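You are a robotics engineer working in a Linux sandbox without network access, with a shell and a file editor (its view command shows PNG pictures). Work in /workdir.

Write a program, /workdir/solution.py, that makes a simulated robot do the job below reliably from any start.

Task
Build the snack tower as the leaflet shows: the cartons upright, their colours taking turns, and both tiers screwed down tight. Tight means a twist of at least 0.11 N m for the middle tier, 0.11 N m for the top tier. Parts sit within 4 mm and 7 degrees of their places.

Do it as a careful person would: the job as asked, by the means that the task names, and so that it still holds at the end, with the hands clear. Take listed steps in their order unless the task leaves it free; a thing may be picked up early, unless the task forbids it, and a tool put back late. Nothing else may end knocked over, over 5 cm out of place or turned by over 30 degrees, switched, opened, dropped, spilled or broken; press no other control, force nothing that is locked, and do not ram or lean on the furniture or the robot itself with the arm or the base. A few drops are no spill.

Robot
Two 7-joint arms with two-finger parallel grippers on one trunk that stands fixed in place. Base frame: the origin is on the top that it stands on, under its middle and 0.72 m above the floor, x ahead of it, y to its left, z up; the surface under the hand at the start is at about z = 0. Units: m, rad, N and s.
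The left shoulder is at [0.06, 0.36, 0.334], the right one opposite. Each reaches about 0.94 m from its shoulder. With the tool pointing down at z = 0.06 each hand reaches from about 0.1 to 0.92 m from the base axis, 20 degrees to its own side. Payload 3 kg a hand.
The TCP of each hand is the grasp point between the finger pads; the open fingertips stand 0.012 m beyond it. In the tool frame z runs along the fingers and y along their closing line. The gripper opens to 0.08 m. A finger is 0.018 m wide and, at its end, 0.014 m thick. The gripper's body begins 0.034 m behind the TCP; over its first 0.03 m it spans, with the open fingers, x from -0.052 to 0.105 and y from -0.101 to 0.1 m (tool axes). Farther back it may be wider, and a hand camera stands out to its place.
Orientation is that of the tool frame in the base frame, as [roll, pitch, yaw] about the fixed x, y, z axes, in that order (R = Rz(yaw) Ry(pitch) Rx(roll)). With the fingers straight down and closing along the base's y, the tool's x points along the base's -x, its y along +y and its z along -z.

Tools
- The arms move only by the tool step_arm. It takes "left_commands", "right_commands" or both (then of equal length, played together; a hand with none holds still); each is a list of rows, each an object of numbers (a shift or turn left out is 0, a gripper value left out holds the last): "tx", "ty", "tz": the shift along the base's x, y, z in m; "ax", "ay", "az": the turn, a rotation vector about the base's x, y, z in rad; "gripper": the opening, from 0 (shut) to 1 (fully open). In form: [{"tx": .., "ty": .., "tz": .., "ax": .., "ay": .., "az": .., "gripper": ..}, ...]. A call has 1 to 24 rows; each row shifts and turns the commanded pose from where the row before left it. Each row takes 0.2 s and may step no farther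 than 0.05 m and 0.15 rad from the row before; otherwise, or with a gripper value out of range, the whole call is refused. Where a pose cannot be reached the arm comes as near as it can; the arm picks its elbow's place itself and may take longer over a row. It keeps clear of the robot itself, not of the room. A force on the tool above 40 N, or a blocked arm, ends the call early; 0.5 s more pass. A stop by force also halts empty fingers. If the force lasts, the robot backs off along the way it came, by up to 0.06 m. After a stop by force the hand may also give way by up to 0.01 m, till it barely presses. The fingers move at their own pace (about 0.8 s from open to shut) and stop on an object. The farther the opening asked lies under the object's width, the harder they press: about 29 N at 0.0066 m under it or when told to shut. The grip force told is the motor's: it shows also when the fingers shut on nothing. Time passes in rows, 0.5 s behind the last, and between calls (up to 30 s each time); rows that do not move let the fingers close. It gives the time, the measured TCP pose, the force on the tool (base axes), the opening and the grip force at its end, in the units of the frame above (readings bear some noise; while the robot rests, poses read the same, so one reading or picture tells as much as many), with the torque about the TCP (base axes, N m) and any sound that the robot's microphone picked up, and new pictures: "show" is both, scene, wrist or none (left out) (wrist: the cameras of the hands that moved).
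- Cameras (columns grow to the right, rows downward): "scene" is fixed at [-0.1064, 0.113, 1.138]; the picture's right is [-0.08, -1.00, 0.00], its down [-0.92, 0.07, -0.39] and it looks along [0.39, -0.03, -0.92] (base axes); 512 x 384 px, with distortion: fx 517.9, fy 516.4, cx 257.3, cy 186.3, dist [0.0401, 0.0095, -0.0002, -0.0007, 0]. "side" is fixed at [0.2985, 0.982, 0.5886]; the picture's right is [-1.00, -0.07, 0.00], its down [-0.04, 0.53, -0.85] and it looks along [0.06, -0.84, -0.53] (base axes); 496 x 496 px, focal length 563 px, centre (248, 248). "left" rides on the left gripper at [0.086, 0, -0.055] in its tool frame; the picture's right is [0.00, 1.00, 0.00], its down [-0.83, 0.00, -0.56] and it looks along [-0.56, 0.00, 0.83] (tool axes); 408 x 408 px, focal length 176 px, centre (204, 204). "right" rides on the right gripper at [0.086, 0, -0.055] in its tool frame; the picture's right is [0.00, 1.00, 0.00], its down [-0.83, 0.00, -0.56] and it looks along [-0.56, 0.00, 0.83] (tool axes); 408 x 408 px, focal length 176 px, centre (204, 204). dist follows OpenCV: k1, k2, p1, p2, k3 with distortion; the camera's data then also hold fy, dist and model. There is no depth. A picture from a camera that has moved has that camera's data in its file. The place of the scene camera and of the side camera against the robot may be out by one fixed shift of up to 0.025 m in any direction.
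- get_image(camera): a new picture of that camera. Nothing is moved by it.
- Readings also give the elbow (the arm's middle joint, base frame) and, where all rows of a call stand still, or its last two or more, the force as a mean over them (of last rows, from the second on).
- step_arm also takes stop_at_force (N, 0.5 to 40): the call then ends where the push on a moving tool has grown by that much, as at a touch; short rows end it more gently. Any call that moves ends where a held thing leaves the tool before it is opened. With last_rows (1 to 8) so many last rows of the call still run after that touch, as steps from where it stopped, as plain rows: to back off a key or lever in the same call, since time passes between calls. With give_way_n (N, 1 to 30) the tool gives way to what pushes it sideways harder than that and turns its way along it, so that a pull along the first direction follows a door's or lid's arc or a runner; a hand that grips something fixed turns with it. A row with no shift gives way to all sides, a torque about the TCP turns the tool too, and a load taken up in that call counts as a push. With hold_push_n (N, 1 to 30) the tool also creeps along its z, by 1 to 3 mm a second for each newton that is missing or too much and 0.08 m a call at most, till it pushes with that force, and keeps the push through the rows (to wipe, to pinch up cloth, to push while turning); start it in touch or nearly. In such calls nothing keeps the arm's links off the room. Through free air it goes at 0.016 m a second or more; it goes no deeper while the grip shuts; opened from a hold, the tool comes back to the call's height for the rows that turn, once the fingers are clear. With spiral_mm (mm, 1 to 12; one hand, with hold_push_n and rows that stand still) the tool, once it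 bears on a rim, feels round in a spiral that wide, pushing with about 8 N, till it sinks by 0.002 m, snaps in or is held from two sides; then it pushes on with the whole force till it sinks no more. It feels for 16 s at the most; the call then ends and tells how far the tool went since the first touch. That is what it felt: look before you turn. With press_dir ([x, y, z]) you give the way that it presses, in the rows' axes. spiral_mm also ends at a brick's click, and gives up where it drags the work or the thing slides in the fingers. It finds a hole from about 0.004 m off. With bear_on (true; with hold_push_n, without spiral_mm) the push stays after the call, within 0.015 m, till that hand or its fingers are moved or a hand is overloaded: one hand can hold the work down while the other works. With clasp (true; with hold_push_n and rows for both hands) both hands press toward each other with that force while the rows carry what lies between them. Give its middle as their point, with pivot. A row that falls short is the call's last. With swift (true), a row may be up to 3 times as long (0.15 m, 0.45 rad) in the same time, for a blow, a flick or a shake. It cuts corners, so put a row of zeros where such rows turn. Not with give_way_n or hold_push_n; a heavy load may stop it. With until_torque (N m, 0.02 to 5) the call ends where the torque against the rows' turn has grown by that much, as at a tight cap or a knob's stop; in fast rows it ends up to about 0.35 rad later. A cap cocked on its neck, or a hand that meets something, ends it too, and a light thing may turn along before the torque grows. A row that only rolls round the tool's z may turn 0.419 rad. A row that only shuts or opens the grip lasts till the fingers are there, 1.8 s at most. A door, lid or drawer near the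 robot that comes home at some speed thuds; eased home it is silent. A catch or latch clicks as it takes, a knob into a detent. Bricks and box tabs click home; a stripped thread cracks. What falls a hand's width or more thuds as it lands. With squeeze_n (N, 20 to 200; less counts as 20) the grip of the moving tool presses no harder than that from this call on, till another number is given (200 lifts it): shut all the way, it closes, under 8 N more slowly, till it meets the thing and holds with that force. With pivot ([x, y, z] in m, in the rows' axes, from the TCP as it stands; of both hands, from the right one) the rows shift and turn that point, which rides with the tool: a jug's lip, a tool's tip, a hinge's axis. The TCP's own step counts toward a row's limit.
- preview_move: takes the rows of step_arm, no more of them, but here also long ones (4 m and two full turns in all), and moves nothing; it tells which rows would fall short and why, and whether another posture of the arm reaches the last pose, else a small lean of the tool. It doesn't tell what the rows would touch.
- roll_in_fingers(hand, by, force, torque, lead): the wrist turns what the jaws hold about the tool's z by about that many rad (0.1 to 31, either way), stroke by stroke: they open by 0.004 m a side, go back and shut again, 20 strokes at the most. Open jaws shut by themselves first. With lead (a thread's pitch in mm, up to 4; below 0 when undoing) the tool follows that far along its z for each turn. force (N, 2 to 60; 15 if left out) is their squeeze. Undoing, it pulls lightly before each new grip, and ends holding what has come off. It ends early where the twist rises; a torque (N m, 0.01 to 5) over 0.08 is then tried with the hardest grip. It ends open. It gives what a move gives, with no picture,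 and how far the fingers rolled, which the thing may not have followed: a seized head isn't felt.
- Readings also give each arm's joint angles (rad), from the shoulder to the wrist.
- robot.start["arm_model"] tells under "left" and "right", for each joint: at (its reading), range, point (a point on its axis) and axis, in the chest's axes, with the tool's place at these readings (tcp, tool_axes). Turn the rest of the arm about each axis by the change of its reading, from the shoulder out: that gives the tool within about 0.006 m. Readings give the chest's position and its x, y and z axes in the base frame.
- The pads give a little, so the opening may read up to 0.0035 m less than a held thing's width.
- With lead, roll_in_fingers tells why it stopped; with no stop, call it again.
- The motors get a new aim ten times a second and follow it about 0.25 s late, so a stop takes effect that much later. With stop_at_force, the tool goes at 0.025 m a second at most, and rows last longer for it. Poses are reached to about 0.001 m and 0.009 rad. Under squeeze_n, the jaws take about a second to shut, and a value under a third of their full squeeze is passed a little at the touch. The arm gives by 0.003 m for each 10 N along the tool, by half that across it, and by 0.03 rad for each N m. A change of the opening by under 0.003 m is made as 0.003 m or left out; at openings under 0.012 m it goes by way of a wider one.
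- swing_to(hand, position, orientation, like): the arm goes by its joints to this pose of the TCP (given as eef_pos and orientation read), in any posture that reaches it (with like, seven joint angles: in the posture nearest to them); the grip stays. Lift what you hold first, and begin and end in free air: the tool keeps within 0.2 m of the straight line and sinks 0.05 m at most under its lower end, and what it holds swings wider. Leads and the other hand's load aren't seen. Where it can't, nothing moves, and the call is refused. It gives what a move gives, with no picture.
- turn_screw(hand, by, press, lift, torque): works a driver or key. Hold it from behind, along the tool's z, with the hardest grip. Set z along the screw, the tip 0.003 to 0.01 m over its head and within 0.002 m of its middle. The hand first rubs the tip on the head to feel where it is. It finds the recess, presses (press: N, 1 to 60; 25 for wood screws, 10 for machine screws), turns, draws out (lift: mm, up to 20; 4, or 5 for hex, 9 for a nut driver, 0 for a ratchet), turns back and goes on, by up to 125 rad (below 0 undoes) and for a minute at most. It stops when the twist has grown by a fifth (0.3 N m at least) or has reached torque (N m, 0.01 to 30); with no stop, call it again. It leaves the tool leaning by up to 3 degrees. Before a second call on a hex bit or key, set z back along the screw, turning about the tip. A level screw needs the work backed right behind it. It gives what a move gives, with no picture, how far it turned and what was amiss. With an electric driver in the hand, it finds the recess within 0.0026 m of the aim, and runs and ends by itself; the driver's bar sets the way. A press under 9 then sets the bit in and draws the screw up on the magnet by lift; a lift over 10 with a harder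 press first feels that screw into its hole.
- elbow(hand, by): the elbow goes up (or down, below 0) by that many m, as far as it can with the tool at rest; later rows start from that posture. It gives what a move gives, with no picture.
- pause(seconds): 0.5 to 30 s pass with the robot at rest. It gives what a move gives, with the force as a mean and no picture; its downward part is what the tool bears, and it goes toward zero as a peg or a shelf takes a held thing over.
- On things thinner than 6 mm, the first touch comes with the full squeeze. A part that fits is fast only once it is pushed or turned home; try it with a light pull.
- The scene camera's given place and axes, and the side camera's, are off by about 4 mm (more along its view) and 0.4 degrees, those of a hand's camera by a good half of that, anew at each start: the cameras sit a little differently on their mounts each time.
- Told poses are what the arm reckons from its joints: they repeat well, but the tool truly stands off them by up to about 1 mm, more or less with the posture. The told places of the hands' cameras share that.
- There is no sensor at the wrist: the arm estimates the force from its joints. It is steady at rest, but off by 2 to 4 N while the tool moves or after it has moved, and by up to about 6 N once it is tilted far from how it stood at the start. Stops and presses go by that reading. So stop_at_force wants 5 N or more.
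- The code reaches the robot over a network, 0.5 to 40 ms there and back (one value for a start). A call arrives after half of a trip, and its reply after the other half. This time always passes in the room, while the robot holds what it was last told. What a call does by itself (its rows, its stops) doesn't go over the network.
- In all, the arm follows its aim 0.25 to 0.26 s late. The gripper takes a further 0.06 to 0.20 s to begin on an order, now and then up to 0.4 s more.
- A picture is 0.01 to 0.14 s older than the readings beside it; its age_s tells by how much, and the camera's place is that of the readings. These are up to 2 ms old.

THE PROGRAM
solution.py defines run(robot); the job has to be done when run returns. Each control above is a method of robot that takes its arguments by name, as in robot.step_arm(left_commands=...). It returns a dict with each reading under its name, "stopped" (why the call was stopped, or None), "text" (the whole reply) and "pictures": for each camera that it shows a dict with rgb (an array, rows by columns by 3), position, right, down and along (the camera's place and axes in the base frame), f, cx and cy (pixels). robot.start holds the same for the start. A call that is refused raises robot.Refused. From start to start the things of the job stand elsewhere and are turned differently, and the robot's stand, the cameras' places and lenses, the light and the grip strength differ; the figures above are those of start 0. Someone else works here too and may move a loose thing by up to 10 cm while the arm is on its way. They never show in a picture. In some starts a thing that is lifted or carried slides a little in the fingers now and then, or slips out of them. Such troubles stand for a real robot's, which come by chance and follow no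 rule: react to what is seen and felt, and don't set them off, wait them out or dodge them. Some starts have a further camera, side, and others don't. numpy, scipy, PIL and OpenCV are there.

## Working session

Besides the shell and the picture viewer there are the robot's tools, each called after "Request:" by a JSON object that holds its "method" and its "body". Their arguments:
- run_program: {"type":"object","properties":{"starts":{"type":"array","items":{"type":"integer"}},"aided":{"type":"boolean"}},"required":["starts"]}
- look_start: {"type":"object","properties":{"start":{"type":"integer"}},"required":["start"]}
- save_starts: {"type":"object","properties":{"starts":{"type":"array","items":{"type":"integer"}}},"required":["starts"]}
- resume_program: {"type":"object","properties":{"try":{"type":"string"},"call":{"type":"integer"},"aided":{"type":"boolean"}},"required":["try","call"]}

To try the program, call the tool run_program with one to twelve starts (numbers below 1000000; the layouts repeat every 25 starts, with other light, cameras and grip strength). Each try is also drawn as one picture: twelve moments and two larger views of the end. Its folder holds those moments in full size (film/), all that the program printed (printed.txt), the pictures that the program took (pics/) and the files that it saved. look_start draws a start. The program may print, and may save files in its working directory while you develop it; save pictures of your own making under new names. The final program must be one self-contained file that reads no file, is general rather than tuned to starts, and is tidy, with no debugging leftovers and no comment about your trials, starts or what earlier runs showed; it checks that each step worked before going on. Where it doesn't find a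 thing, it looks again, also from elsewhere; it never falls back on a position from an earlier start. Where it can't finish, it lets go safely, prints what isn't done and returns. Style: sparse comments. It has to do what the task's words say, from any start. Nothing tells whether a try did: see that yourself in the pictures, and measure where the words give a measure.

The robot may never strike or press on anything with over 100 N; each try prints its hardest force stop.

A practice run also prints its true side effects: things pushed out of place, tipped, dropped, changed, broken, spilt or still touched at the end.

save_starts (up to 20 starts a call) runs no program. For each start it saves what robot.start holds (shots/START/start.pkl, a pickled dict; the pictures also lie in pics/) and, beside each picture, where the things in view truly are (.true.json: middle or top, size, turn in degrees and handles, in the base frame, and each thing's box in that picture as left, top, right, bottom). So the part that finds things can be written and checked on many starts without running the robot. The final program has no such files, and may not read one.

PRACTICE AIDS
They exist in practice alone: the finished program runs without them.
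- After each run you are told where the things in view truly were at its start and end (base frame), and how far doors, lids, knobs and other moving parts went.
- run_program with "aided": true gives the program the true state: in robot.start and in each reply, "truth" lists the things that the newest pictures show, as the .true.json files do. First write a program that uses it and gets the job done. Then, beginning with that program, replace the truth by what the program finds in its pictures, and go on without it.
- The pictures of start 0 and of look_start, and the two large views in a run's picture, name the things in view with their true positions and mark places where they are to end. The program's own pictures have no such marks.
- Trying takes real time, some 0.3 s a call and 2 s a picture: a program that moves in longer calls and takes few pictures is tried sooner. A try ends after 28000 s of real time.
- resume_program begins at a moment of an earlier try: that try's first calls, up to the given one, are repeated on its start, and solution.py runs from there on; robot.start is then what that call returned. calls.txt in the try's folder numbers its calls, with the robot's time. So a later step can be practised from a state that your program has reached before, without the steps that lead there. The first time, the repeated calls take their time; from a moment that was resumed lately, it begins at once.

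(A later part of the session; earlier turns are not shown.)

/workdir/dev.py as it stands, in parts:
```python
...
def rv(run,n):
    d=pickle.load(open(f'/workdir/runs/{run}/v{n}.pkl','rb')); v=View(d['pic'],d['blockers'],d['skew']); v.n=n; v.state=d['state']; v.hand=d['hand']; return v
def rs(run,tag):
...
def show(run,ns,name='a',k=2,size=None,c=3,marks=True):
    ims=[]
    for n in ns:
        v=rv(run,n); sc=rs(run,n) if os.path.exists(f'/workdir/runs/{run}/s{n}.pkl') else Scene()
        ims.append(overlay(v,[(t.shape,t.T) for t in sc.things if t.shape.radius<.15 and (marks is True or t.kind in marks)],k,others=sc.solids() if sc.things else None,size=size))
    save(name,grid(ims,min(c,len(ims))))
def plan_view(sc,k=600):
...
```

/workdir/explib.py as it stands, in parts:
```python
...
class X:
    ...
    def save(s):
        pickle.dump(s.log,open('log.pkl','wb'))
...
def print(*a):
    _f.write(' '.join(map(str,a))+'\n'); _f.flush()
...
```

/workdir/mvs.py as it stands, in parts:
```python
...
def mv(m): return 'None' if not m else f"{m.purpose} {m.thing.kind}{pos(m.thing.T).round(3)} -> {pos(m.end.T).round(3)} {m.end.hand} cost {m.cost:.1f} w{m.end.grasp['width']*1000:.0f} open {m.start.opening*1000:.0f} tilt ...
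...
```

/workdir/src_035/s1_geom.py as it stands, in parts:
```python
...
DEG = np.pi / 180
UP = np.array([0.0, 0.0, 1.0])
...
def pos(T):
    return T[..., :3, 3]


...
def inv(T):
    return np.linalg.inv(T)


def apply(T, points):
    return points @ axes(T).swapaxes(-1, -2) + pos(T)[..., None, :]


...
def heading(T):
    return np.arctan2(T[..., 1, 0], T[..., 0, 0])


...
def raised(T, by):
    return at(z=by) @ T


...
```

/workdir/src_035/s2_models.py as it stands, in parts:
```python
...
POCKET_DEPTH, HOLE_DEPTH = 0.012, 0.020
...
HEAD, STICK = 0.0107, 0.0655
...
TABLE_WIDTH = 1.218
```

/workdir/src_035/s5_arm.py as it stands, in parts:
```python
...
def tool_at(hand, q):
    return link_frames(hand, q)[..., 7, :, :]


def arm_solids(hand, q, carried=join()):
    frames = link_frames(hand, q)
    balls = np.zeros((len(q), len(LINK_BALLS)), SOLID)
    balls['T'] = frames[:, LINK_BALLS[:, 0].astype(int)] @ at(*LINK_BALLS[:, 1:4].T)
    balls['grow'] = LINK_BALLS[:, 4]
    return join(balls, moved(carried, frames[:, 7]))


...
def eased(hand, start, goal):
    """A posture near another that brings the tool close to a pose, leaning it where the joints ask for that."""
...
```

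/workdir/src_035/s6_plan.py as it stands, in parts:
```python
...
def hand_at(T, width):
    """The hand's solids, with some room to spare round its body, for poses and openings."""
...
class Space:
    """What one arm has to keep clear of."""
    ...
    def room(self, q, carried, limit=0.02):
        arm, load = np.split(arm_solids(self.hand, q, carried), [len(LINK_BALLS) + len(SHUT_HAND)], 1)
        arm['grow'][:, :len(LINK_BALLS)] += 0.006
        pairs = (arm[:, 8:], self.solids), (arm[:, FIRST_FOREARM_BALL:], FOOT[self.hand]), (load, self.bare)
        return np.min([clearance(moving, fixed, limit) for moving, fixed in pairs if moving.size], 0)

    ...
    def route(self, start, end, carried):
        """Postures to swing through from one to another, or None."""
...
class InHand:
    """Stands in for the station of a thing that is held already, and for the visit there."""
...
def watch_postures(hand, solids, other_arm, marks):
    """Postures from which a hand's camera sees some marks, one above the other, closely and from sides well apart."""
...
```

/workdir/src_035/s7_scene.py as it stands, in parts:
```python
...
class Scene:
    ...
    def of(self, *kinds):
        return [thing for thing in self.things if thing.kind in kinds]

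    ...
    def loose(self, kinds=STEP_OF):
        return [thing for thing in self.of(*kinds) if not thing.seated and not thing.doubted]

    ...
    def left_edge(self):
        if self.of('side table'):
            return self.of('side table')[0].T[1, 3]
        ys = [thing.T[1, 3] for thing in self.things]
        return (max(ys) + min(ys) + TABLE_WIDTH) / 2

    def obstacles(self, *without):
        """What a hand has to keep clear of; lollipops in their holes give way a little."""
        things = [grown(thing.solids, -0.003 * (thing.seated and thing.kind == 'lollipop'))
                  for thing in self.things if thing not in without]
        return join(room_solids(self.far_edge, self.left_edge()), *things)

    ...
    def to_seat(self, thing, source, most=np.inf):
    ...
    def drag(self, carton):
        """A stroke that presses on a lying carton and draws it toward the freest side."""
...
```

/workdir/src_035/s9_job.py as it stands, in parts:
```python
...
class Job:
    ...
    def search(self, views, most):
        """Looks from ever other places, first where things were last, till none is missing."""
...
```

View /workdir/v/a.png

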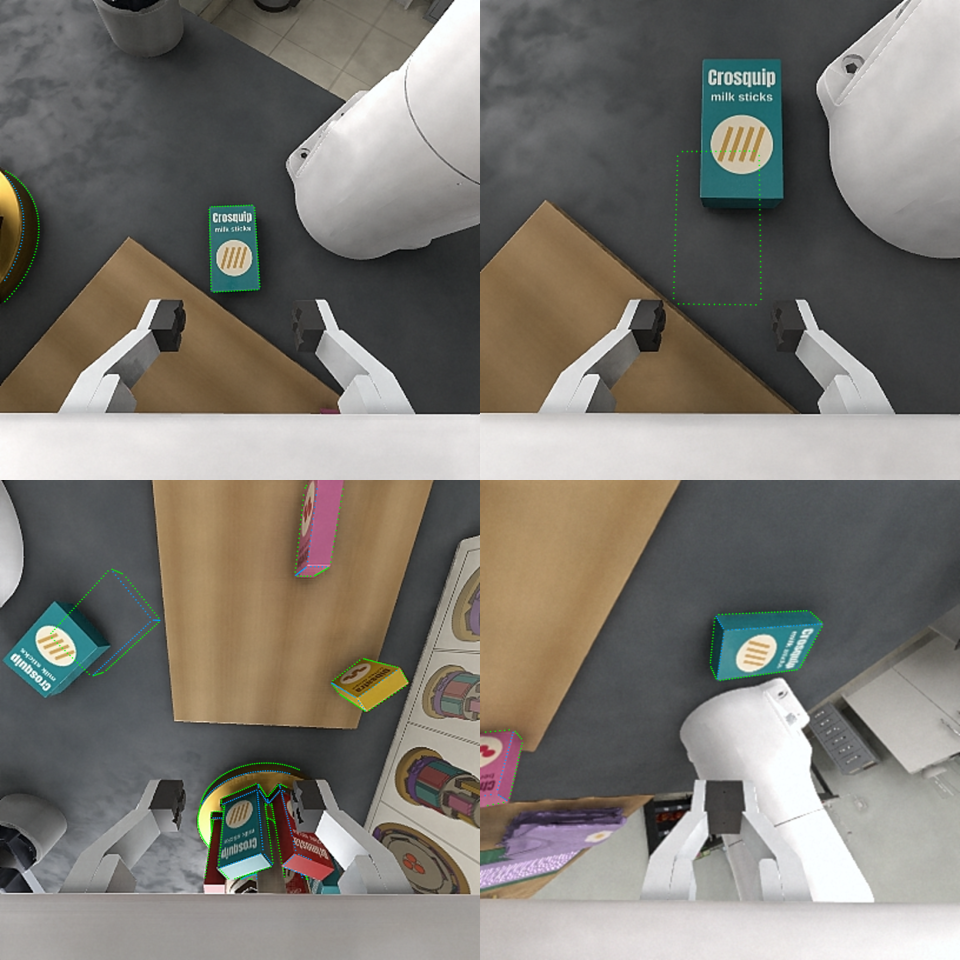

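```bash
cd /workdir && export OMP_NUM_THREADS=1 && cat ed.py mvs.py && ls runs/035_start159/f*.pkl | head -8 && cat > t1.py <<'E'
from mvs import *
for tag in ['f67','f72','f80','f85','f90']:
    try: sc=rs('035_start159',tag)
    except Exception as e: print(tag,e); continue
    t=[t for t in sc.loose(['teal'])][0]
    t0=time.time(); m=sc.drag(t); print(tag,pos(t.T),time.time()-t0); 
    if m: mv(m); print(m.start.q, m.end.q)
E
python t1.py
```

```text
import glob
def rep(a,b,n=1):
    hits=[f for f in sorted(glob.glob('/workdir/src/s*.py')) if a in open(f).read()]
    assert len(hits)==1,(a,hits)
    s=open(hits[0]).read(); assert n==0 or s.count(a)==n,(a,s.count(a))
    open(hits[0],'w').write(s.replace(a,b))
def between(a,z,b):
    hits=[f for f in sorted(glob.glob('/workdir/src/s*.py')) if a in open(f).read()]
    assert len(hits)==1,(a,hits)
    s=open(hits[0]).read(); assert s.count(a)==1; i=s.index(a); j=s.index(z,i+1) if z else len(s)
    open(hits[0],'w').write(s[:i]+b+s[j:])
from dev import *
def mv(m): return 'None' if not m else f"{m.purpose} {m.thing.kind}{pos(m.thing.T).round(3)} -> {pos(m.end.T).round(3)} {m.end.hand} cost {m.cost:.1f} w{m.end.grasp['width']*1000:.0f} open {m.start.opening*1000:.0f} tilt {180-lean(m.start.tool)/DEG:.0f} z {m.start.tool[2,3]:.4f} q {m.start.q.round(1)}"
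if __name__=='__main__':
  for r,n in (('031_start126','f68'),('031_start126','f78'),('031_start140',215)):
    sc=rs(r,n); sc.mishaps=[]; t=sc.due()[0]; print(r,n,sc.grasp_cost(t,most=20),mv(sc.next_move()), t.kind in CARTONS and mv(sc.drag(t)))
  sc=rs('031_start149',112); V=[rv('031_start149',n) for n in (110,111,112,113,114)]
  for v in V: v.blockers=v.blockers[v.blockers['grow']<.09]
  f=sc.candidates('pink',1,V)
  sc.add(f[0]); sc.read_print(f[0]); print(sc.grasp_cost(f[0],most=20),mv(sc.next_move()))
runs/035_start159/f100.pkl
runs/035_start159/f105.pkl
runs/035_start159/f110.pkl
runs/035_start159/f115.pkl
runs/035_start159/f12.pkl
runs/035_start159/f67.pkl
runs/035_start159/f72.pkl
runs/035_start159/f80.pkl
f67 [0.135  0.2485 0.0109] 0.09662771224975586
[ 0.5794  0.8667  0.6821  2.1038 -0.9961  0.1405 -0.108 ] [ 0.7466  0.6697  0.5802  2.3082  0.1459 -0.0267 -1.068 ]
f72 [0.0909 0.2214 0.0112] 0.053304433822631836
[ 0.7743  0.7094  0.6269  2.1821  0.1337  0.2578 -1.488 ] [ 0.9563  0.5942  0.4092  2.192   0.6184  0.3465 -1.908 ]
f80 [0.0749 0.2171 0.0107] 0.05547952651977539
[0.6622 0.7684 0.7518 2.1801 0.7444 0.2844 1.032 ] [1.0142 0.588  0.3099 2.1636 1.1604 0.5607 0.732 ]
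f85 [0.0606 0.23   0.0112] 0.05187273025512695
[1.0058 0.303  0.1965 2.8346 0.1048 0.9621 0.072 ] [0.9329 0.3401 0.1753 2.7293 0.0098 1.0351 0.072 ]
f90 [0.0448 0.2354 0.0104] 0.11344599723815918
```

```bash
cd /workdir && grep -n -E "^MOVE|SETBACK|SEATED" runs/035_start165/out.txt | cut -c1-170 | sed -n 28,140p
```

```text
450:MOVE push red[0.483 0.372 0.011] lean 90 -> [0.484 0.402 0.011] lean 90 left cost 18.3 w0 tilt 44/44 [1.1s] real 1143
470:MOVE aside pink[0.444 0.478 0.036] lean 0 -> [0.44  0.588 0.028] lean 0 left cost 0.3 w17 tilt 10/10 [1.3s] real 1190
493:MOVE push red[0.483 0.4   0.011] lean 91 -> [0.485 0.28  0.011] lean 91 left cost 16.5 w0 tilt 0/0 [1.3s] real 1246
512:MOVE push red[0.486 0.283 0.011] lean 90 -> [0.487 0.233 0.011] lean 90 left cost 13.8 w0 tilt 20/20 [2.5s] real 1307
531:MOVE push red[0.487 0.234 0.011] lean 90 -> [0.487 0.264 0.011] lean 90 left cost 13.0 w0 tilt 0/0 [2.5s] real 1364
550:MOVE push red[0.487 0.262 0.011] lean 90 -> [0.492 0.232 0.011] lean 90 left cost 13.4 w0 tilt 28/28 [2.6s] real 1415
569:MOVE push red[0.489 0.236 0.011] lean 90 -> [0.488 0.266 0.011] lean 90 right cost 14.1 w0 tilt 0/0 [2.4s] real 1473
590:MOVE push red[0.488 0.264 0.011] lean 90 -> [0.491 0.184 0.011] lean 90 left cost 14.6 w0 tilt 20/20 [2.7s] real 1526
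611:MOVE push red[0.49  0.194 0.011] lean 90 -> [0.492 0.164 0.011] lean 90 right cost 13.5 w0 tilt 44/44 [1.4s] real 1579
633:MOVE push red[0.491 0.173 0.011] lean 90 -> [0.493 0.143 0.011] lean 90 left cost 13.3 w0 tilt 20/20 [1.5s] real 1623
654:MOVE push red[0.492 0.153 0.011] lean 90 -> [0.494 0.183 0.011] lean 90 left cost 12.0 w0 tilt 20/20 [2.0s] real 1667
673:MOVE push red[0.491 0.179 0.011] lean 90 -> [0.492 0.149 0.011] lean 90 left cost 14.5 w0 tilt 0/0 [2.0s] real 1710
694:MOVE push red[0.492 0.152 0.011] lean 90 -> [0.498 0.123 0.011] lean 90 right cost 13.0 w0 tilt 20/20 [1.8s] real 1757
715:MOVE push red[0.494 0.125 0.011] lean 90 -> [0.495 0.095 0.011] lean 90 left cost 14.8 w0 tilt 0/0 [1.5s] real 1795
736:MOVE push red[0.494 0.098 0.011] lean 90 -> [0.5   0.068 0.011] lean 90 right cost 12.3 w0 tilt 20/20 [2.1s] real 1843
758:MOVE push red[0.495 0.07  0.01 ] lean 90 -> [0.501 0.041 0.01 ] lean 90 left cost 11.6 w0 tilt 28/28 [2.0s] real 1887
782:MOVE turn red[0.496 0.051 0.01 ] lean 90 -> [0.496 0.051 0.01 ] lean 90 right cost 1.1 w48 tilt 10/10 [0.6s] real 1937
801:MOVE turn red[0.503 0.053 0.011] lean 90 -> [0.503 0.053 0.011] lean 90 left cost 1.2 w48 tilt 10/10 [0.5s] real 1972
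821:MOVE roll red[0.505 0.053 0.011] lean 90 -> [0.482 0.014 0.011] lean 90 right cost 0.3 w0 tilt 10/10 [1.0s] real 2012
842:MOVE aside red[0.483 0.015 0.01 ] lean 90 -> [0.38  0.308 0.052] lean 0 right cost 2.3 w48 tilt 30/60 [1.1s] real 2053
866:MOVE seat red[0.379 0.307 0.052] lean 1 -> [0.269 0.133 0.064] lean 0 right cost 0.4 w22 tilt 10/10 [0.1s] real 2104
889: SEATED red (-0.4 0.2 -0.1|0.1 0.5 -179.8)
890:MOVE seat hoop[ 0.385 -0.323  0.008] lean 0 -> [0.316 0.093 0.106] lean 0 right cost 0.3 w2 tilt 0/0 [0.2s] real 2150
922: SEATED hoop (0.4 -1.1 -0.6|-0.3 -0.2 -0.0)
924:MOVE seat middle[ 0.233 -0.123  0.008] lean 0 -> [0.316 0.093 0.116] lean 0 left cost 0.1 w30 tilt 0/0 [0.0s] real 2215
972:MOVE seat yellow[0.58  0.569 0.028] lean 0 -> [0.333 0.049 0.145] lean 0 left cost 0.2 w38 tilt 0/0 [0.6s] real 2353
997: SEATED yellow (1.1 -0.2 0.0|1.0 -1.2 -179.1)
998:MOVE seat pink[0.44  0.588 0.028] lean 1 -> [0.359 0.114 0.145] lean 0 left cost 0.3 w38 tilt 10/10 [0.5s] real 2409
1021: SEATED pink (-1.8 0.0 0.1|-0.2 2.1 -0.8)
1022:MOVE seat pink[0.364 0.462 0.036] lean 0 -> [0.271 0.075 0.145] lean 0 left cost 0.5 w38 tilt 10/10 [0.3s] real 2466
1046:SETBACK it did not go in
1059: SEATED pink (-0.4 0.6 0.2|-1.3 2.2 -1.2)
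1060:MOVE seat yellow[0.233 0.39  0.036] lean 2 -> [0.296 0.138 0.145] lean 0 right cost 1.3 w17 tilt 30/30 [0.2s] real 2561
1086: SEATED yellow (0.3 0.3 0.1|0.5 -0.7 -0.0)
1087:MOVE seat top[ 0.522 -0.109  0.011] lean 8 -> [0.315 0.094 0.182] lean 0 right cost 0.1 w40 tilt 8/0 [0.0s] real 2627
1107:SETBACK it did not go in
1117:SETBACK it did not go in
1152:MOVE seat lollipop[ 0.428 -0.202  0.019] lean 82 -> [0.325 0.104 0.266] lean 0 right cost 1.4 w21 tilt 10/72 [1.0s] real 2861
1199:SETBACK the stick did not go in
1236:SETBACK the stick did not go in
1279: SEATED lollipop (0.0 0.0 0.2|0.0 0.0 -0.0)
1280:MOVE rake lollipop[0.328 0.098 0.258] lean 0 -> [ 0.195 -0.348  0.057] lean 33 left cost 3.2 w21 tilt 0/33 [8.0s] real 3110
1329:SETBACK it hangs otherwise than thought
1369: SEATED lollipop (0.0 0.0 -0.1|0.0 0.0 0.0)
1370:MOVE roll lollipop[ 0.234 -0.295  0.018] lean 82 -> [ 0.204 -0.288  0.018] lean 82 left cost 4.8 w0 tilt 30/30 [2.2s] real 3353
1386:SETBACK a swing fell short
1396:MOVE seat lollipop[ 0.218 -0.29   0.018] lean 83 -> [0.325 0.104 0.266] lean 0 left cost 4.8 w21 tilt 10/91 [0.6s] real 3416
1413:SETBACK stopped (right hand): the arm was blocked (forearm on something outside); the commanded pose is now the measured one
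1419:SETBACK the hole is not seen from two sides
1478:SETBACK the stick did not go in
1516: SEATED lollipop (0.0 0.0 0.1|0.0 0.0 0.0)
1517:MOVE roll lollipop[ 0.207 -0.332  0.009] lean 83 -> [ 0.18  -0.342  0.017] lean 83 left cost 10.3 w0 tilt 30/30 [1.7s] real 3675
1539:MOVE rake lollipop[0.315 0.08  0.258] lean 0 -> [ 0.212 -0.366  0.065] lean 15 left cost 3.1 w21 tilt 0/15 [6.7s] real 3728
1589:SETBACK it hangs otherwise than thought
1628: SEATED lollipop (0.0 0.0 0.1|0.0 0.0 -0.0)
1629:MOVE aside lollipop[ 0.237 -0.303  0.019] lean 81 -> [ 0.44  -0.132  0.022] lean 82 left cost 9.2 w4 tilt 10/11 [2.3s] real 3926
1652:SETBACK the grasp missed
1656:MOVE roll lollipop[ 0.236 -0.304  0.019] lean 82 -> [ 0.207 -0.299  0.019] lean 82 left cost 10.9 w0 tilt 15/15 [1.4s] real 3973
1677:MOVE roll lollipop[ 0.22  -0.304  0.019] lean 81 -> [ 0.191 -0.307  0.023] lean 81 left cost 12.0 w0 tilt 33/33 [1.6s] real 4022
1697:MOVE roll lollipop[ 0.206 -0.308  0.011] lean 81 -> [ 0.177 -0.316  0.015] lean 81 left cost 11.9 w0 tilt 33/33 [1.4s] real 4065
1719:MOVE aside lollipop[ 0.192 -0.312  0.01 ] lean 82 -> [ 0.44  -0.132  0.022] lean 82 left cost 7.5 w21 tilt 20/20 [2.1s] real 4119
1747:MOVE seat lollipop[ 0.436 -0.132  0.019] lean 82 -> [0.302 0.098 0.266] lean 0 right cost 3.5 w21 tilt 10/74 [0.8s] real 4176
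1799: SEATED lollipop (0.0 0.0 0.0|0.0 0.0 -0.0)
```

```bash
cd /workdir && export OMP_NUM_THREADS=1 && grep -n -E "^MOVE|SETBACK|SEATED" runs/035_start165/out.txt | cut -c1-170 | sed -n 8,28p; sed -n 1396,1425p runs/035_start165/out.txt | cut -c1-190; grep -n "look v" runs/035_start165/out.txt | awk -F: '$1>150 && $1<520' | cut -c1-30 | awk 'NR%12==0'
```

```text
111: SEATED teal (0.2 0.2 -0.1|-0.1 0.2 -179.8)
112:MOVE push red[0.48  0.332 0.011] lean 90 -> [0.482 0.362 0.011] lean 90 left cost 15.0 w0 tilt 0/0 [3.1s] real 357
131:MOVE aside yellow[0.446 0.55  0.032] lean 17 -> [0.58  0.568 0.028] lean 0 left cost 0.3 w17 tilt 7/10 [5.7s] real 417
154:MOVE seat red[0.422 0.591 0.013] lean 88 -> [0.373 0.115 0.064] lean 0 left cost 1.6 w48 tilt 38/50 [0.1s] real 480
175:SETBACK it did not go in
188: SEATED red (0.3 -0.1 -0.0|0.1 1.1 -0.1)
189:MOVE push red[0.482 0.358 0.011] lean 90 -> [0.483 0.388 0.011] lean 90 left cost 17.0 w0 tilt 0/0 [1.0s] real 574
209:MOVE roll red[0.483 0.385 0.011] lean 90 -> [0.444 0.362 0.011] lean 90 left cost 0.4 w0 tilt 10/10 [1.0s] real 622
230:MOVE push red[0.47  0.367 0.01 ] lean 90 -> [0.478 0.317 0.01 ] lean 90 left cost 15.1 w0 tilt 20/20 [1.1s] real 671
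250:MOVE push red[0.484 0.322 0.011] lean 90 -> [0.479 0.351 0.011] lean 90 right cost 15.9 w0 tilt 20/20 [1.7s] real 721
272:MOVE push red[0.479 0.349 0.01 ] lean 90 -> [0.486 0.32  0.01 ] lean 90 left cost 15.5 w0 tilt 20/20 [1.1s] real 777
294:MOVE push red[0.482 0.336 0.012] lean 91 -> [0.483 0.366 0.012] lean 91 left cost 16.4 w0 tilt 20/20 [1.0s] real 823
313:MOVE push red[0.484 0.363 0.011] lean 90 -> [0.485 0.393 0.011] lean 90 right cost 17.7 w0 tilt 20/20 [1.1s] real 858
335:MOVE push red[0.483 0.392 0.011] lean 90 -> [0.484 0.362 0.011] lean 90 left cost 17.7 w0 tilt 28/28 [1.1s] real 898
357:MOVE push red[0.484 0.37  0.011] lean 89 -> [0.483 0.4   0.011] lean 89 left cost 18.1 w0 tilt 20/20 [1.0s] real 945
376:MOVE push red[0.483 0.392 0.011] lean 90 -> [0.483 0.362 0.011] lean 90 left cost 17.7 w0 tilt 28/28 [1.2s] real 986
382:SETBACK things are not where they were
385:MOVE push red[0.482 0.392 0.011] lean 90 -> [0.483 0.362 0.011] lean 90 left cost 19.4 w0 tilt 28/28 [1.0s] real 1005
406:MOVE push red[0.483 0.371 0.011] lean 90 -> [0.484 0.401 0.011] lean 90 right cost 18.2 w0 tilt 20/20 [1.2s] real 1048
428:MOVE push red[0.483 0.393 0.011] lean 90 -> [0.483 0.363 0.011] lean 90 left cost 18.6 w0 tilt 28/28 [1.0s] real 1097
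450:MOVE push red[0.483 0.372 0.011] lean 90 -> [0.484 0.402 0.011] lean 90 left cost 18.3 w0 tilt 44/44 [1.1s] real 1143
MOVE seat lollipop[ 0.218 -0.29   0.018] lean 83 -> [0.325 0.104 0.266] lean 0 left cost 4.8 w21 tilt 10/91 [0.6s] real 3416
   1266 2212.5 swin l dq 0.04 e(0.2 0.4 -0.1) q[ 1.   0.6  0.3  1.8 -0.   0.7 -1.2] z136.0 w0.2 
   1267 2213.6 step l n1 g28.3 e(0.0 0.2 0.0|-0.4 -0.2 0.0) F[-0.5, 0.4, 1.9] Tz 0.01 z136.0 w28.1 
  look v342 0.1s lollipop q0.82 d(0.3 -0.1 0.4|-0.5 0.2 0.4) err(-0.6 1.4 0.1) tilt 82.5/82;
   1269 2217.8 step l n18 by(-0.1 -0.1 -89.8|0.5 0.1 0.3) e(-0.0 -0.5 -0.3|0.0 0.2 0.1) F[-0.9, -0.9, 1.4] Tz 0.11 z45.9 w28.1 
  look v343 0.1s lollipop q0.76 d(-0.4 0.4 -0.5|0.4 -0.2 -0.5) err(-0.8 1.8 -0.1) tilt 82.9/82;
   1271 2220.5 step l n10 by(-3.2 -1.2 -19.8|-0.1 -0.1 -0.7) e(-0.2 0.2 -0.3|0.2 -0.1 -0.3) F[-0.3, -0.4, 1.8] Tz -0.02 z25.8 w28.1 
   1272 2221.8 step l n1 g0.0 e(0.0 0.0 0.0|0.0 0.0 0.0) F[-0.3, -0.4, 1.7] Tz -0.01 z25.8 w21.0 
   1273 2222.9 step l n3 by(0.0 0.0 26.0|0.0 0.0 0.0) e(-0.9 -0.3 0.4|0.0 0.0 0.0) F[1.1, 0.1, -0.3] Tz -0.03 z52.2 w20.8 
   REFUSED [ 1.05  0.59  0.28  1.8   0.01  0.72 -1.24] it found no way there; nothing moved
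   1274 2225.0 step l n8 by(1.2 -0.3 90.0|-0.4 -0.1 0.5) e(1.3 0.6 -0.2|0.3 0.0 0.0) F[0.8, 0.7, 0.1] Tz -0.08 z142.0 w21.0 
  look v344 0.1s hold q0.76 (-0.1 -0.0 -0.3|-0.0 -0.0 0.0) err(-1.5 -0.0 0.2) tilt 83.1/82;
 PUT seat lollipop[ 0.22  -0.29   0.134] lean 83 -> [0.325 0.104 0.266] lean 0 left cost 2.3 w21 tilt 91 [0.0s]
   1276 2227.6 swin l dq 0.06 e(-0.1 0.3 0.1) q[ 0.4  0.   0.3  2.   0.6  1.7 -2. ] z374.2 w21.0 
   1277 2229.7 swin l dq 0.01 e(-0.2 0.3 0.2) q[-0.3 -0.2  0.4  2.5  1.2  2.  -3. ] z395.8 w20.8 
   1278 2231.2 swin l dq 0.01 e(-0.2 0.3 0.2) q[-0.3 -0.2  0.4  2.5  1.2  2.  -3. ] z395.8 w20.8 
   1279 2234.1 swin r dq 0.49 e(32.2 -52.0 11.3) q[ 0.3 -0.8  0.   2.2  0.6  1.2  0.2] z645.5 w79.8 STOP ight hand): the arm was blocked (forearm on something outsid
SETBACK stopped (right hand): the arm was blocked (forearm on something outside); the commanded pose is now the measured one
 PUT seat lollipop[ 0.22  -0.29   0.134] lean 83 -> [0.325 0.104 0.266] lean 0 left cost 3.0 w21 tilt 91 [0.0s]
   1280 2235.7 swin r dq 0.02 e(0.3 0.1 -0.2) q[ 0.  -0.6 -0.   1.8 -0.   1.6  0.2] z685.9 w79.8 
   1281 2237.2 swin l dq 0.03 e(0.3 0.2 0.1) q[ 0.1  0.2  0.3  2.   0.7  2.3 -3.1] z395.7 w20.8 
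   1282 2238.7 swin l dq 0.03 e(0.2 0.3 0.1) q[ 0.1  0.2  0.3  2.   0.7  2.3 -3.1] z395.7 w20.8 
   1283 2239.9 swin l dq 0.03 e(0.2 0.3 0.1) q[ 0.1  0.2  0.3  2.   0.7  2.3 -3.1] z395.7 w20.8 
SETBACK the hole is not seen from two sides
   1284 2246.9 swin l dq 0.01 e(0.3 0.2 0.1) q[ 0.3 -0.5  0.1  2.5  0.1  1.3  0.3] z329.1 w20.8 
  look v345 0.1s hold q0.76 (-0.1 -0.0 -0.3|-0.0 -0.0 0.0) err(0.9 1.5 -0.8) tilt 99.2/99;
 PUT seat lollipop[0.388 0.225 0.322] lean 99 -> [0.325 0.104 0.266] lean 0 left cost 3.8 w21 tilt 91 [0.0s]
   1286 2250.3 swin l dq 0.01 e(0.3 0.4 -0.1) q[-0.6 -0.6  0.   2.2 -0.9  0.5 -0. ] z685.0 w20.8 
   REFUSED [-1.48 -0.65  0.    1.85 -1.9  -0.33 -0.34] it found no way there; nothing moved
   1287 2251.8 swin l dq 0.03 e(0.4 -0.2 0.3) q[-1.  -0.6  0.   2.  -1.4  0.1 -0.2] z827.5 w20.8 
193:  look v63 0.1s red q0.74 
244:  look v75 0.1s DOUBT red[
292:  look v87 0.1s DOUBT red[
343:  look v99 0.1s red q0.86 
388:  look v111 0.1s red q0.82
443:  look v123 0.1s DOUBT red
485:  look v135 0.1s hold q0.8
```

```bash
cd /workdir && export OMP_NUM_THREADS=1 && cat > t1.py <<'E'
from mvs import *
r='035_start165'
sc=rs(r,63)
ims=[plan_view(sc,600)]
print([(t.kind,pos(t.T).round(3),round(heading(t.T)/DEG)) for t in sc.of('leaflet','carton board','side table')], sc.far_edge)
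show(r,[63,69,73],size=400,c=3)
a=cv2.cvtColor(cv2.imread('v/a.png'),cv2.COLOR_BGR2RGB)
b=np.full((ims[0].shape[0],a.shape[1],3),255,np.uint8); b[:,:ims[0].shape[1]]=ims[0]
save('a',np.vstack([a,b]))
E
python t1.py; sed -n 209,230p runs/035_start165/out.txt | cut -c1-190;  sed -n 1425,1440p runs/035_start165/out.txt | cut -c1-190; grep -n "^ *1279" runs/035_start165/calls.txt | cut -c1-400
```

```text
[('carton board', array([ 0.343,  0.403, -0.001]), -8), ('leaflet', array([0.514, 0.222, 0.001]), 2), ('side table', array([ 0.363,  0.708, -0.   ]), -1)] 0.7350000000000001
MOVE roll red[0.483 0.385 0.011] lean 90 -> [0.444 0.362 0.011] lean 90 left cost 0.4 w0 tilt 10/10 [1.0s] real 622
   196 324.6 swin l dq 0.02 e(-0.4 0.1 0.3) q[-0.3 -0.1  0.3  2.8  0.   0.2 -0.5] z141.8 w0.2 
   197 325.3 step l n1 g0.0 e(0.1 0.1 -0.2|-0.1 0.1 -0.0) F[1.0, -0.1, -0.2] Tz -0.04 z141.6 w0.2 
  look v68 0.1s red q0.81 d(0.1 0.4 0.1|-0.6 -0.8 0.1) err(-1.6 1.2 0.4) tilt 89.9/90;
   199 329.5 step l n18 by(-1.0 0.3 -89.4|-5.9 0.6 -1.5) e(-0.3 -0.2 -0.8|-0.0 -0.2 -0.1) F[1.3, -1.2, 0.8] Tz 0.11 z51.4 w0.2 
   200 330.8 swin l dq 0.01 e(-0.6 0.4 0.2) q[-0.5  0.3  0.4  2.7 -0.4 -0.  -0.3] z52.4 w0.2 
  look v69 0.1s red q0.81 d(-0.1 0.4 -0.4|-0.3 -0.1 0.1) err(-1.7 1.6 -0.1) tilt 89.6/90;
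   202 333.0 step l n8 by(2.9 -1.3 -15.2|0.0 0.2 0.1) e(0.6 -0.3 0.3|-0.1 -0.1 -0.2) F[0.9, -1.0, 0.9] Tz 0.1 z37.5 w0.2 
   203 334.6 step l n5 by(-0.6 0.3 -6.3|0.1 0.1 0.2) e(0.5 0.4 4.1|0.1 0.3 0.4) F[0.6, -1.2, 2.4] Tz 0.07 z35.3 w0.2 STOP  row 5 (left hand): the force on the tool changed by as much
   204 337.7 step l n13 by(-39.0 -22.5 -1.5|0.0 0.0 0.0) e(0.4 -0.8 -0.2|0.0 -0.0 0.1) F[1.9, 0.9, 1.2] Tz 0.02 z33.6 w0.2 
   205 338.6 step l n2 by(0.0 0.0 6.0|0.0 0.0 0.0) e(-0.1 0.2 -0.1|0.0 0.0 0.0) F[1.1, -0.4, 0.2] Tz -0.06 z39.5 w0.2 
   206 339.3 step l n1 g0.0 e(-0.1 0.0 -0.1|-0.0 0.0 -0.1) F[1.1, -0.4, 0.3] Tz -0.06 z39.4 w0.2 
   207 340.2 step l n2 by(-2.2 1.2 14.8|0.0 0.0 0.0) e(-0.2 0.1 0.0|0.0 0.0 0.0) F[1.3, 0.3, -1.4] Tz -0.12 z54.2 w0.2 
   208 341.9 swin l dq 0.02 e(-0.1 0.1 0.5) q[-0.3 -0.1  0.1  2.9 -1.1 -0.1  0.4] z140.1 w0.2 
   209 343.8 swin l dq 0.01 e(0.1 0.3 -0.1) q[ 0.1 -0.3 -0.   2.9 -0.4  0.5  1.2] z200.1 w0.2 
  look v70 0.1s DOUBT red[0.46 0.37 0.01]
   211 350.2 swin l dq 0.01 e(0.0 0.5 -0.0) q[ 0.4 -0.1 -0.2  2.5  0.   1.  -3. ] z200.0 w0.2 
  look v71 0.1s DOUBT red[0.46 0.37 0.01]
   213 353.4 swin l dq 0.01 e(-0.2 -0.1 -0.0) q[-0.2 -0.3  0.   2.8  0.5  0.5 -1.3] z200.2 w0.2 
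  look v72 0.1s DOUBT red[0.46 0.37 0.01]
 FOUND [0.4s] red[0.47 0.37 0.01] q0.69 missing {}
MOVE push red[0.47  0.367 0.01 ] lean 90 -> [0.478 0.317 0.01 ] lean 90 left cost 15.1 w0 tilt 20/20 [1.1s] real 671
   1287 2251.8 swin l dq 0.03 e(0.4 -0.2 0.3) q[-1.  -0.6  0.   2.  -1.4  0.1 -0.2] z827.5 w20.8 
   REFUSED [-1.48 -0.65  0.    1.85 -1.9  -0.33 -0.34] it found no way there; nothing moved
   1288 2252.8 swin l dq 0.06 e(-0.7 -0.6 0.1) q[-1.2 -0.6 -0.   2.  -1.6 -0.1 -0.3] z859.4 w20.8 
   1289 2254.0 swin l dq 0.02 e(-0.1 0.1 -0.2) q[-1.5 -0.7  0.   1.9 -1.9 -0.3 -0.3] z867.0 w20.8 
   1290 2255.6 swin l dq 0.07 e(0.1 0.3 -0.1) q[-1.4 -0.2  0.3  2.1 -1.9 -0.3 -0.3] z476.6 w20.8 
   1291 2257.7 swin l dq 0.07 e(0.0 0.5 -0.3) q[-1.4  0.3  0.7  2.4 -1.8 -0.4 -0.4] z199.4 w20.8 
   REFUSED [-1.48  1.33  1.47  2.85 -1.9  -0.33 -0.34] it found no way there; nothing moved
   1292 2259.9 swin l dq 0.01 e(-0.1 -0.8 0.3) q[-1.5  0.8  1.1  2.6 -1.9 -0.3 -0.3] z203.2 w20.8 
   REFUSED [-1.48  1.33  1.47  2.85 -1.9  -0.33 -0.34] it found no way there; nothing moved
   1293 2261.0 swin l dq 0.06 e(-0.0 -0.0 0.2) q[-1.5  1.1  1.3  2.7 -1.8 -0.3 -0.4] z289.1 w20.8 
   REFUSED [-1.48  1.33  1.47  2.85 -1.9  -0.33 -0.34] it found no way there; nothing moved
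   1294 2263.9 step l n12 by(-81.2 -43.5 106.4|-16.0 -5.7 -10.5) e(-0.1 0.7 0.1|-0.1 0.3 -0.1) F[2.2, -1.5, -1.5] Tz -0.61 z395.6 w20.8 
   REFUSED [-1.48  1.33  1.47  2.85 -1.9  -0.33 -0.34] it found no way there; nothing moved
   1295 2265.3 step l n1 by(0.1 -0.7 -0.1|0.1 -0.3 0.1) e(0.2 -0.3 -0.0|0.1 -0.2 -0.1) F[2.2, -1.1, -2.1] Tz -0.58 z395.5 w20.8 
   1296 2266.9 swin r dq 0.00 e(-0.3 0.6 -0.3) q[ 0.  -0.4 -0.   2.3 -0.   1.2  0.2] z383.8 w79.8 
   1297 2269.9 swin r dq 0.04 e(0.1 0.0 0.0) q[ 0.9 -0.2 -0.2  2.6  1.7  0.9 -1.5] z310.0 w79.8 
1279:1279 2234.1 s swing_to
```

View /workdir/v/a.png

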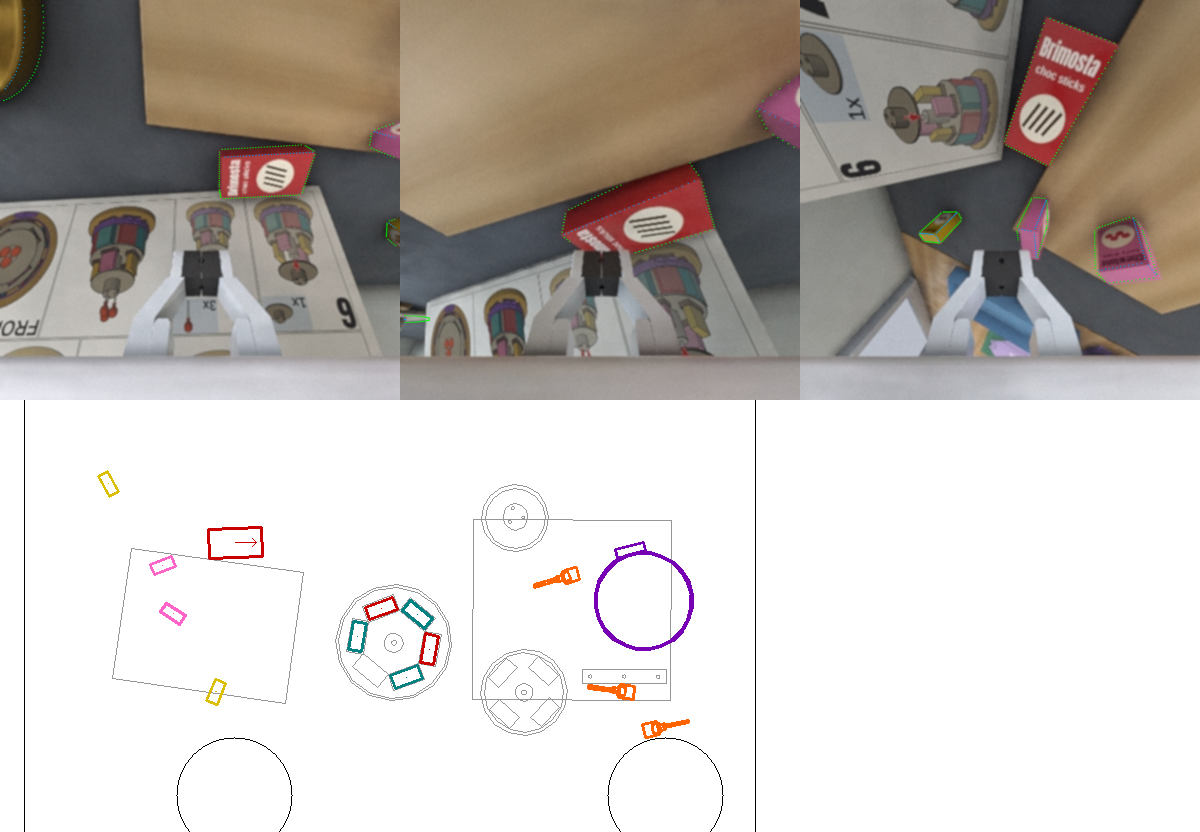

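```bash
cd /workdir && export OMP_NUM_THREADS=1 && cat > t1.py <<'E'
from mvs import *
r='035_start165'
sc=rs(r,344); v=rv(r,344); st=v.state
print(sc.left_edge(), sc.left_edge()-TABLE_WIDTH)
ql=np.array([-0.3,-0.2,0.4,2.5,1.2,2.,-3.]); qr=np.array(st['right_joint angles']); print(qr)
sp=Space('right',sc.obstacles(sc.held),ql); H=hand_at(np.eye(4),.08)
q=np.array([0.3,-0.8,0,2.2,0.6,1.2,0.2])
print(sp.room(np.array([qr,q]),H,0.1))
for qq in (qr,q):
    A=arm_solids('right',qq[None])[0]; print((A['T'][:,1,3]-A['grow']).round(3))
print(pos(tool_at('right',q)), pos(tool_at('right',q))+[.0322,-.052,.0113],pos(tool_at('right',q))-[.0322,-.052,.0113])
print([k for k in sc.d])
E
python t1.py; grep -n "swin" hooks.py | head; grep -l "blocked" runs/0[23]*/out.txt | while read f; do echo $f; grep "STOP.*blocked" $f | cut -c1-200; done
```

```text
0.708347515258342 -0.5096524847416579
[-0.007 -0.648  0.003  1.848  0.002  1.6    0.297]
[ 0.0268 -0.0218]
[-0.43  -0.465 -0.495 -0.44  -0.39  -0.345 -0.375 -0.41  -0.419 -0.417 -0.407 -0.359 -0.419 -0.477 -0.429 -0.419 -0.419 -0.374 -0.32  -0.31  -0.343 -0.41  -0.418 -0.416
 -0.412]
[-0.43  -0.463 -0.492 -0.439 -0.391 -0.348 -0.389 -0.435 -0.456 -0.465 -0.462 -0.413 -0.47  -0.525 -0.468 -0.447 -0.426 -0.376 -0.316 -0.293 -0.303 -0.355 -0.358 -0.376
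 -0.336]
[ 0.389  -0.163   0.6556] [ 0.4212 -0.215   0.6669] [ 0.3568 -0.111   0.6443]
['things', 'skew', 'hold', 'grasp', 'hand', 'mishaps', 'far_edge', 'q']
27:    if name == 'swing_to': x = f"dq {np.abs(self.q(h) - k['like']).max():.2f} e{_mm(pos(self.told(h)) - k['position'])} q{self.q(h).round(1)}"
91:    n = _N[0]; old = Arms.swing; used = []
92:    Arms.swing = lambda s, *a, **k: (used.append(1), old(s, *a, **k))[1]
95:        Arms.swing = old
runs/028_start71/out.txt
   1071 2145.0 swin l dq 0.02 e(2.2 0.4 10.3) q[ 0.9  1.3  0.8  1.  -0.7  1.1 -1.2] z40.5 w14.8 STOP eft hand): the arm was blocked (forearm on something outside
runs/031_start137/out.txt
   505 800.9 step l n4 by(1.2 1.7 -20.8|0.0 0.5 -0.2) e(-3.1 -7.6 16.1|-0.6 -0.3 -0.5) F[-1.6, 1.3, -1.1] Tz -0.09 z49.7 w2.9 STOP  row 4 (left hand): the arm was blocked (forearm on somethin
runs/035_start165/out.txt
   1279 2234.1 swin r dq 0.49 e(32.2 -52.0 11.3) q[ 0.3 -0.8  0.   2.2  0.6  1.2  0.2] z645.5 w79.8 STOP ight hand): the arm was blocked (forearm on something outsid
```

```bash
cd /workdir && export OMP_NUM_THREADS=1 && cat >> t1.py <<'E'
d=sc.d; hold=d['hold']; g=np.array([d['grasp'],d['grasp']]); g['T'][0]=inv(hold); g['cost']=(0,1)
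m=sc.to_seat(sc.held,InHand('left',g[:1]),7); visit=m.end; hand='left'
hole=pos(raised(visit.T,HOLE_DEPTH-.007-STICK))
high = eased(hand, visit.q, raised(visit.tool, hole[2] + STICK + 0.074 - visit.T[2, 3]))
shown = raised(tool_at(hand, high), -0.012)
arm = arm_solids(hand, np.array([visit.q, high, visit.laden_hover]), hand_at(np.eye(4), visit.opening))
marks = np.vstack([hole + 0.002 * UP, apply(shown @ hold, np.outer([-STICK, -0.035, -HEAD], UP))])
P=watch_postures('right',sc.obstacles(sc.held),arm,marks); print(visit.laden_hover,P)
sp=Space('right',sc.obstacles(sc.held),visit.laden_hover)
for w in sp.route(qr,P[0],H): print(w,pos(tool_at('right',w)))
E
python t1.py | tail -6; cat > t2.py <<'E'
import re,glob,numpy as np
big=[]
n=0
for f in glob.glob('runs/03[015]_start*/out.txt'):
    for l in open(f):
        m=re.search(r'swin (.) dq (\S+)',l)
        if m:
            n+=1
            if float(m[2])>.35: big.append((f[5:18],l.strip()[:110]))
print(n,len(big))
for b in big[:40]: print(*b)
E
python t2.py
```

```text
[ 0.389  -0.163   0.6556] [ 0.4212 -0.215   0.6669] [ 0.3568 -0.111   0.6443]
['things', 'skew', 'hold', 'grasp', 'hand', 'mishaps', 'far_edge', 'q']
[-0.277  -0.2213  0.3939  2.5293  1.2472  2.029  -3.0346] [array([ 0.1321, -0.5337,  0.9382,  2.6567,  2.5345,  0.3327, -0.468 ]), array([ 0.8891, -0.1315, -0.2719,  2.4092,  1.3712,  0.8913, -0.528 ]), array([0.3649, 0.5085, 0.1058, 1.9112, 1.0258, 1.847 , 1.392 ])]
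[ 0.0603 -0.8679  0.193   2.3364  1.1243  1.2727 -0.015 ] [ 0.3575 -0.0993  0.6341]
[ 0.2924 -0.5892  0.7839  2.6209  2.374   0.2263 -0.3184] [0.3331 0.0196 0.3627]
[ 0.1321 -0.5337  0.9382  2.6567  2.5345  0.3327 -0.468 ] [0.3329 0.019  0.3029]
8435 26
031_start126/ 187 310.4 swin l dq 0.69 e(48.3 -24.0 -12.0) q[ 0.3  0.1 -0.4  2.5 -1.4  0.5 -0.4] z172.6 w0.0 STOP eft hand):
030_start35/o 547 887.4 swin r dq 1.23 e(-0.1 -0.2 0.4) q[ 0.4 -0.   0.3  2.4 -0.2  0.9 -0.8] z216.0 w40.8
035_start151/ 98 169.2 swin r dq 3.54 e(10.0 169.4 -10.0) q[ 0.9  0.   0.2  2.5 -0.1  0.4  0.2] z205.1 w9.2 STOP ight hand):
035_start151/ 344 599.0 swin r dq 0.58 e(0.2 -0.1 -0.1) q[ 0.5 -0.   0.6  2.4  0.1  0.9  0.2] z192.9 w72.5
035_start151/ 741 1248.7 swin r dq 2.61 e(-0.3 -0.4 0.2) q[-0.8 -0.6  0.4  2.   2.5  0.1 -3. ] z756.4 w37.4
035_start151/ 827 1387.4 swin r dq 1.13 e(-161.0 -142.9 -205.5) q[-0.6 -0.1 -0.   2.7  0.2  0.9 -2.8] z168.8 w8.1 STOP ight 
030_start71/o 1121 1975.0 swin r dq 0.37 e(-0.7 -0.1 0.1) q[-0.3  0.   0.4  2.9  2.7 -0.4  1.1] z114.3 w11.9
030_start71/o 1242 2228.0 swin r dq 0.36 e(-0.2 0.1 0.6) q[-0.3  0.   0.4  2.9  2.7 -0.4  1.1] z114.5 w16.2
030_start56/o 913 1518.2 swin r dq 0.42 e(0.1 0.1 0.0) q[-0.5 -0.  -0.2  2.8 -1.4  0.3 -0.2] z121.5 w28.1
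031_start140/ 888 1434.7 swin r dq 0.37 e(-0.2 0.4 0.2) q[0.6 0.  0.3 1.7 0.1 1.5 0.9] z442.1 w37.0
031_start140/ 1101 1785.8 swin r dq 0.43 e(0.1 -0.1 -0.4) q[-0.2 -0.   0.4  2.8  1.4  0.4  0.4] z121.8 w42.6
031_start140/ 1102 1788.3 swin r dq 0.87 e(-0.7 -0.4 0.1) q[-0.3  0.   0.3  2.6  0.   1.1  0. ] z138.8 w42.6
031_start140/ 1207 2003.8 swin l dq 0.40 e(-0.7 0.0 -0.3) q[ 0.6  0.   0.6  2.4 -0.3  0.5  0.6] z239.0 w80.1
031_start140/ 1285 2171.4 swin l dq 0.40 e(-0.2 -0.6 0.0) q[ 0.6  0.   0.6  2.4 -0.3  0.5  0.6] z239.2 w80.1
030_start54/o 778 1203.9 swin l dq 0.42 e(-0.1 -0.1 0.3) q[ 0.4 -0.8 -0.1  2.1 -0.9  1.2 -1.8] z728.0 w80.0
030_start54/o 779 1207.1 swin l dq 1.85 e(0.2 -0.2 0.6) q[-0.9 -1.   0.5  2.  -2.8 -0.4 -0.3] z725.8 w80.0
030_start38/o 560 901.5 swin r dq 0.41 e(-0.2 -0.5 0.2) q[ 0.3 -0.   0.7  2.1  0.   1.1 -2.5] z324.2 w49.5
031_start133/ 433 701.4 swin r dq 0.36 e(0.0 -0.5 -0.2) q[-0.7  0.   0.6  2.7  2.4 -0.4 -3.5] z129.2 w27.7
035_start165/ 367 647.5 swin l dq 0.87 e(0.3 -0.4 0.3) q[ 0.5 -0.  -0.3  2.5  0.1  0.8  0.2] z161.8 w0.2
035_start165/ 412 728.1 swin l dq 0.46 e(-0.2 -0.3 -0.2) q[ 0.7  0.  -0.5  2.7 -2.1  0.5 -0.8] z125.8 w0.2
035_start165/ 1279 2234.1 swin r dq 0.49 e(32.2 -52.0 11.3) q[ 0.3 -0.8  0.   2.2  0.6  1.2  0.2] z645.5 w79.8 STOP ight han
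030_start53/o 470 825.8 swin l dq 0.47 e(0.1 0.2 -0.2) q[-0.2 -0.   0.7  2.   0.1  1.3  0.5] z341.7 w47.3
031_start127/ 159 246.6 swin l dq 0.68 e(-0.1 -0.1 -0.0) q[ 1.1  0.   0.1  2.3 -0.8  0.6  1.5] z275.0 w21.6
031_start132/ 93 137.5 swin l dq 0.36 e(-1.5 0.1 -89.0) q[ 0.8 -0.1 -0.7  2.9 -0.2  0.6 -3. ] z114.3 w1.9 STOP eft hand): th
030_start59/o 278 442.8 swin l dq 0.40 e(0.4 0.3 0.4) q[ 0.6  0.  -0.4  2.6  0.5  1.2  0.4] z144.1 w57.0
030_start59/o 363 584.0 swin r dq 0.42 e(-0.1 0.2 -0.3) q[ 0.4  0.   0.3  2.5  0.   0.4 -3.2] z183.3 w10.6
```

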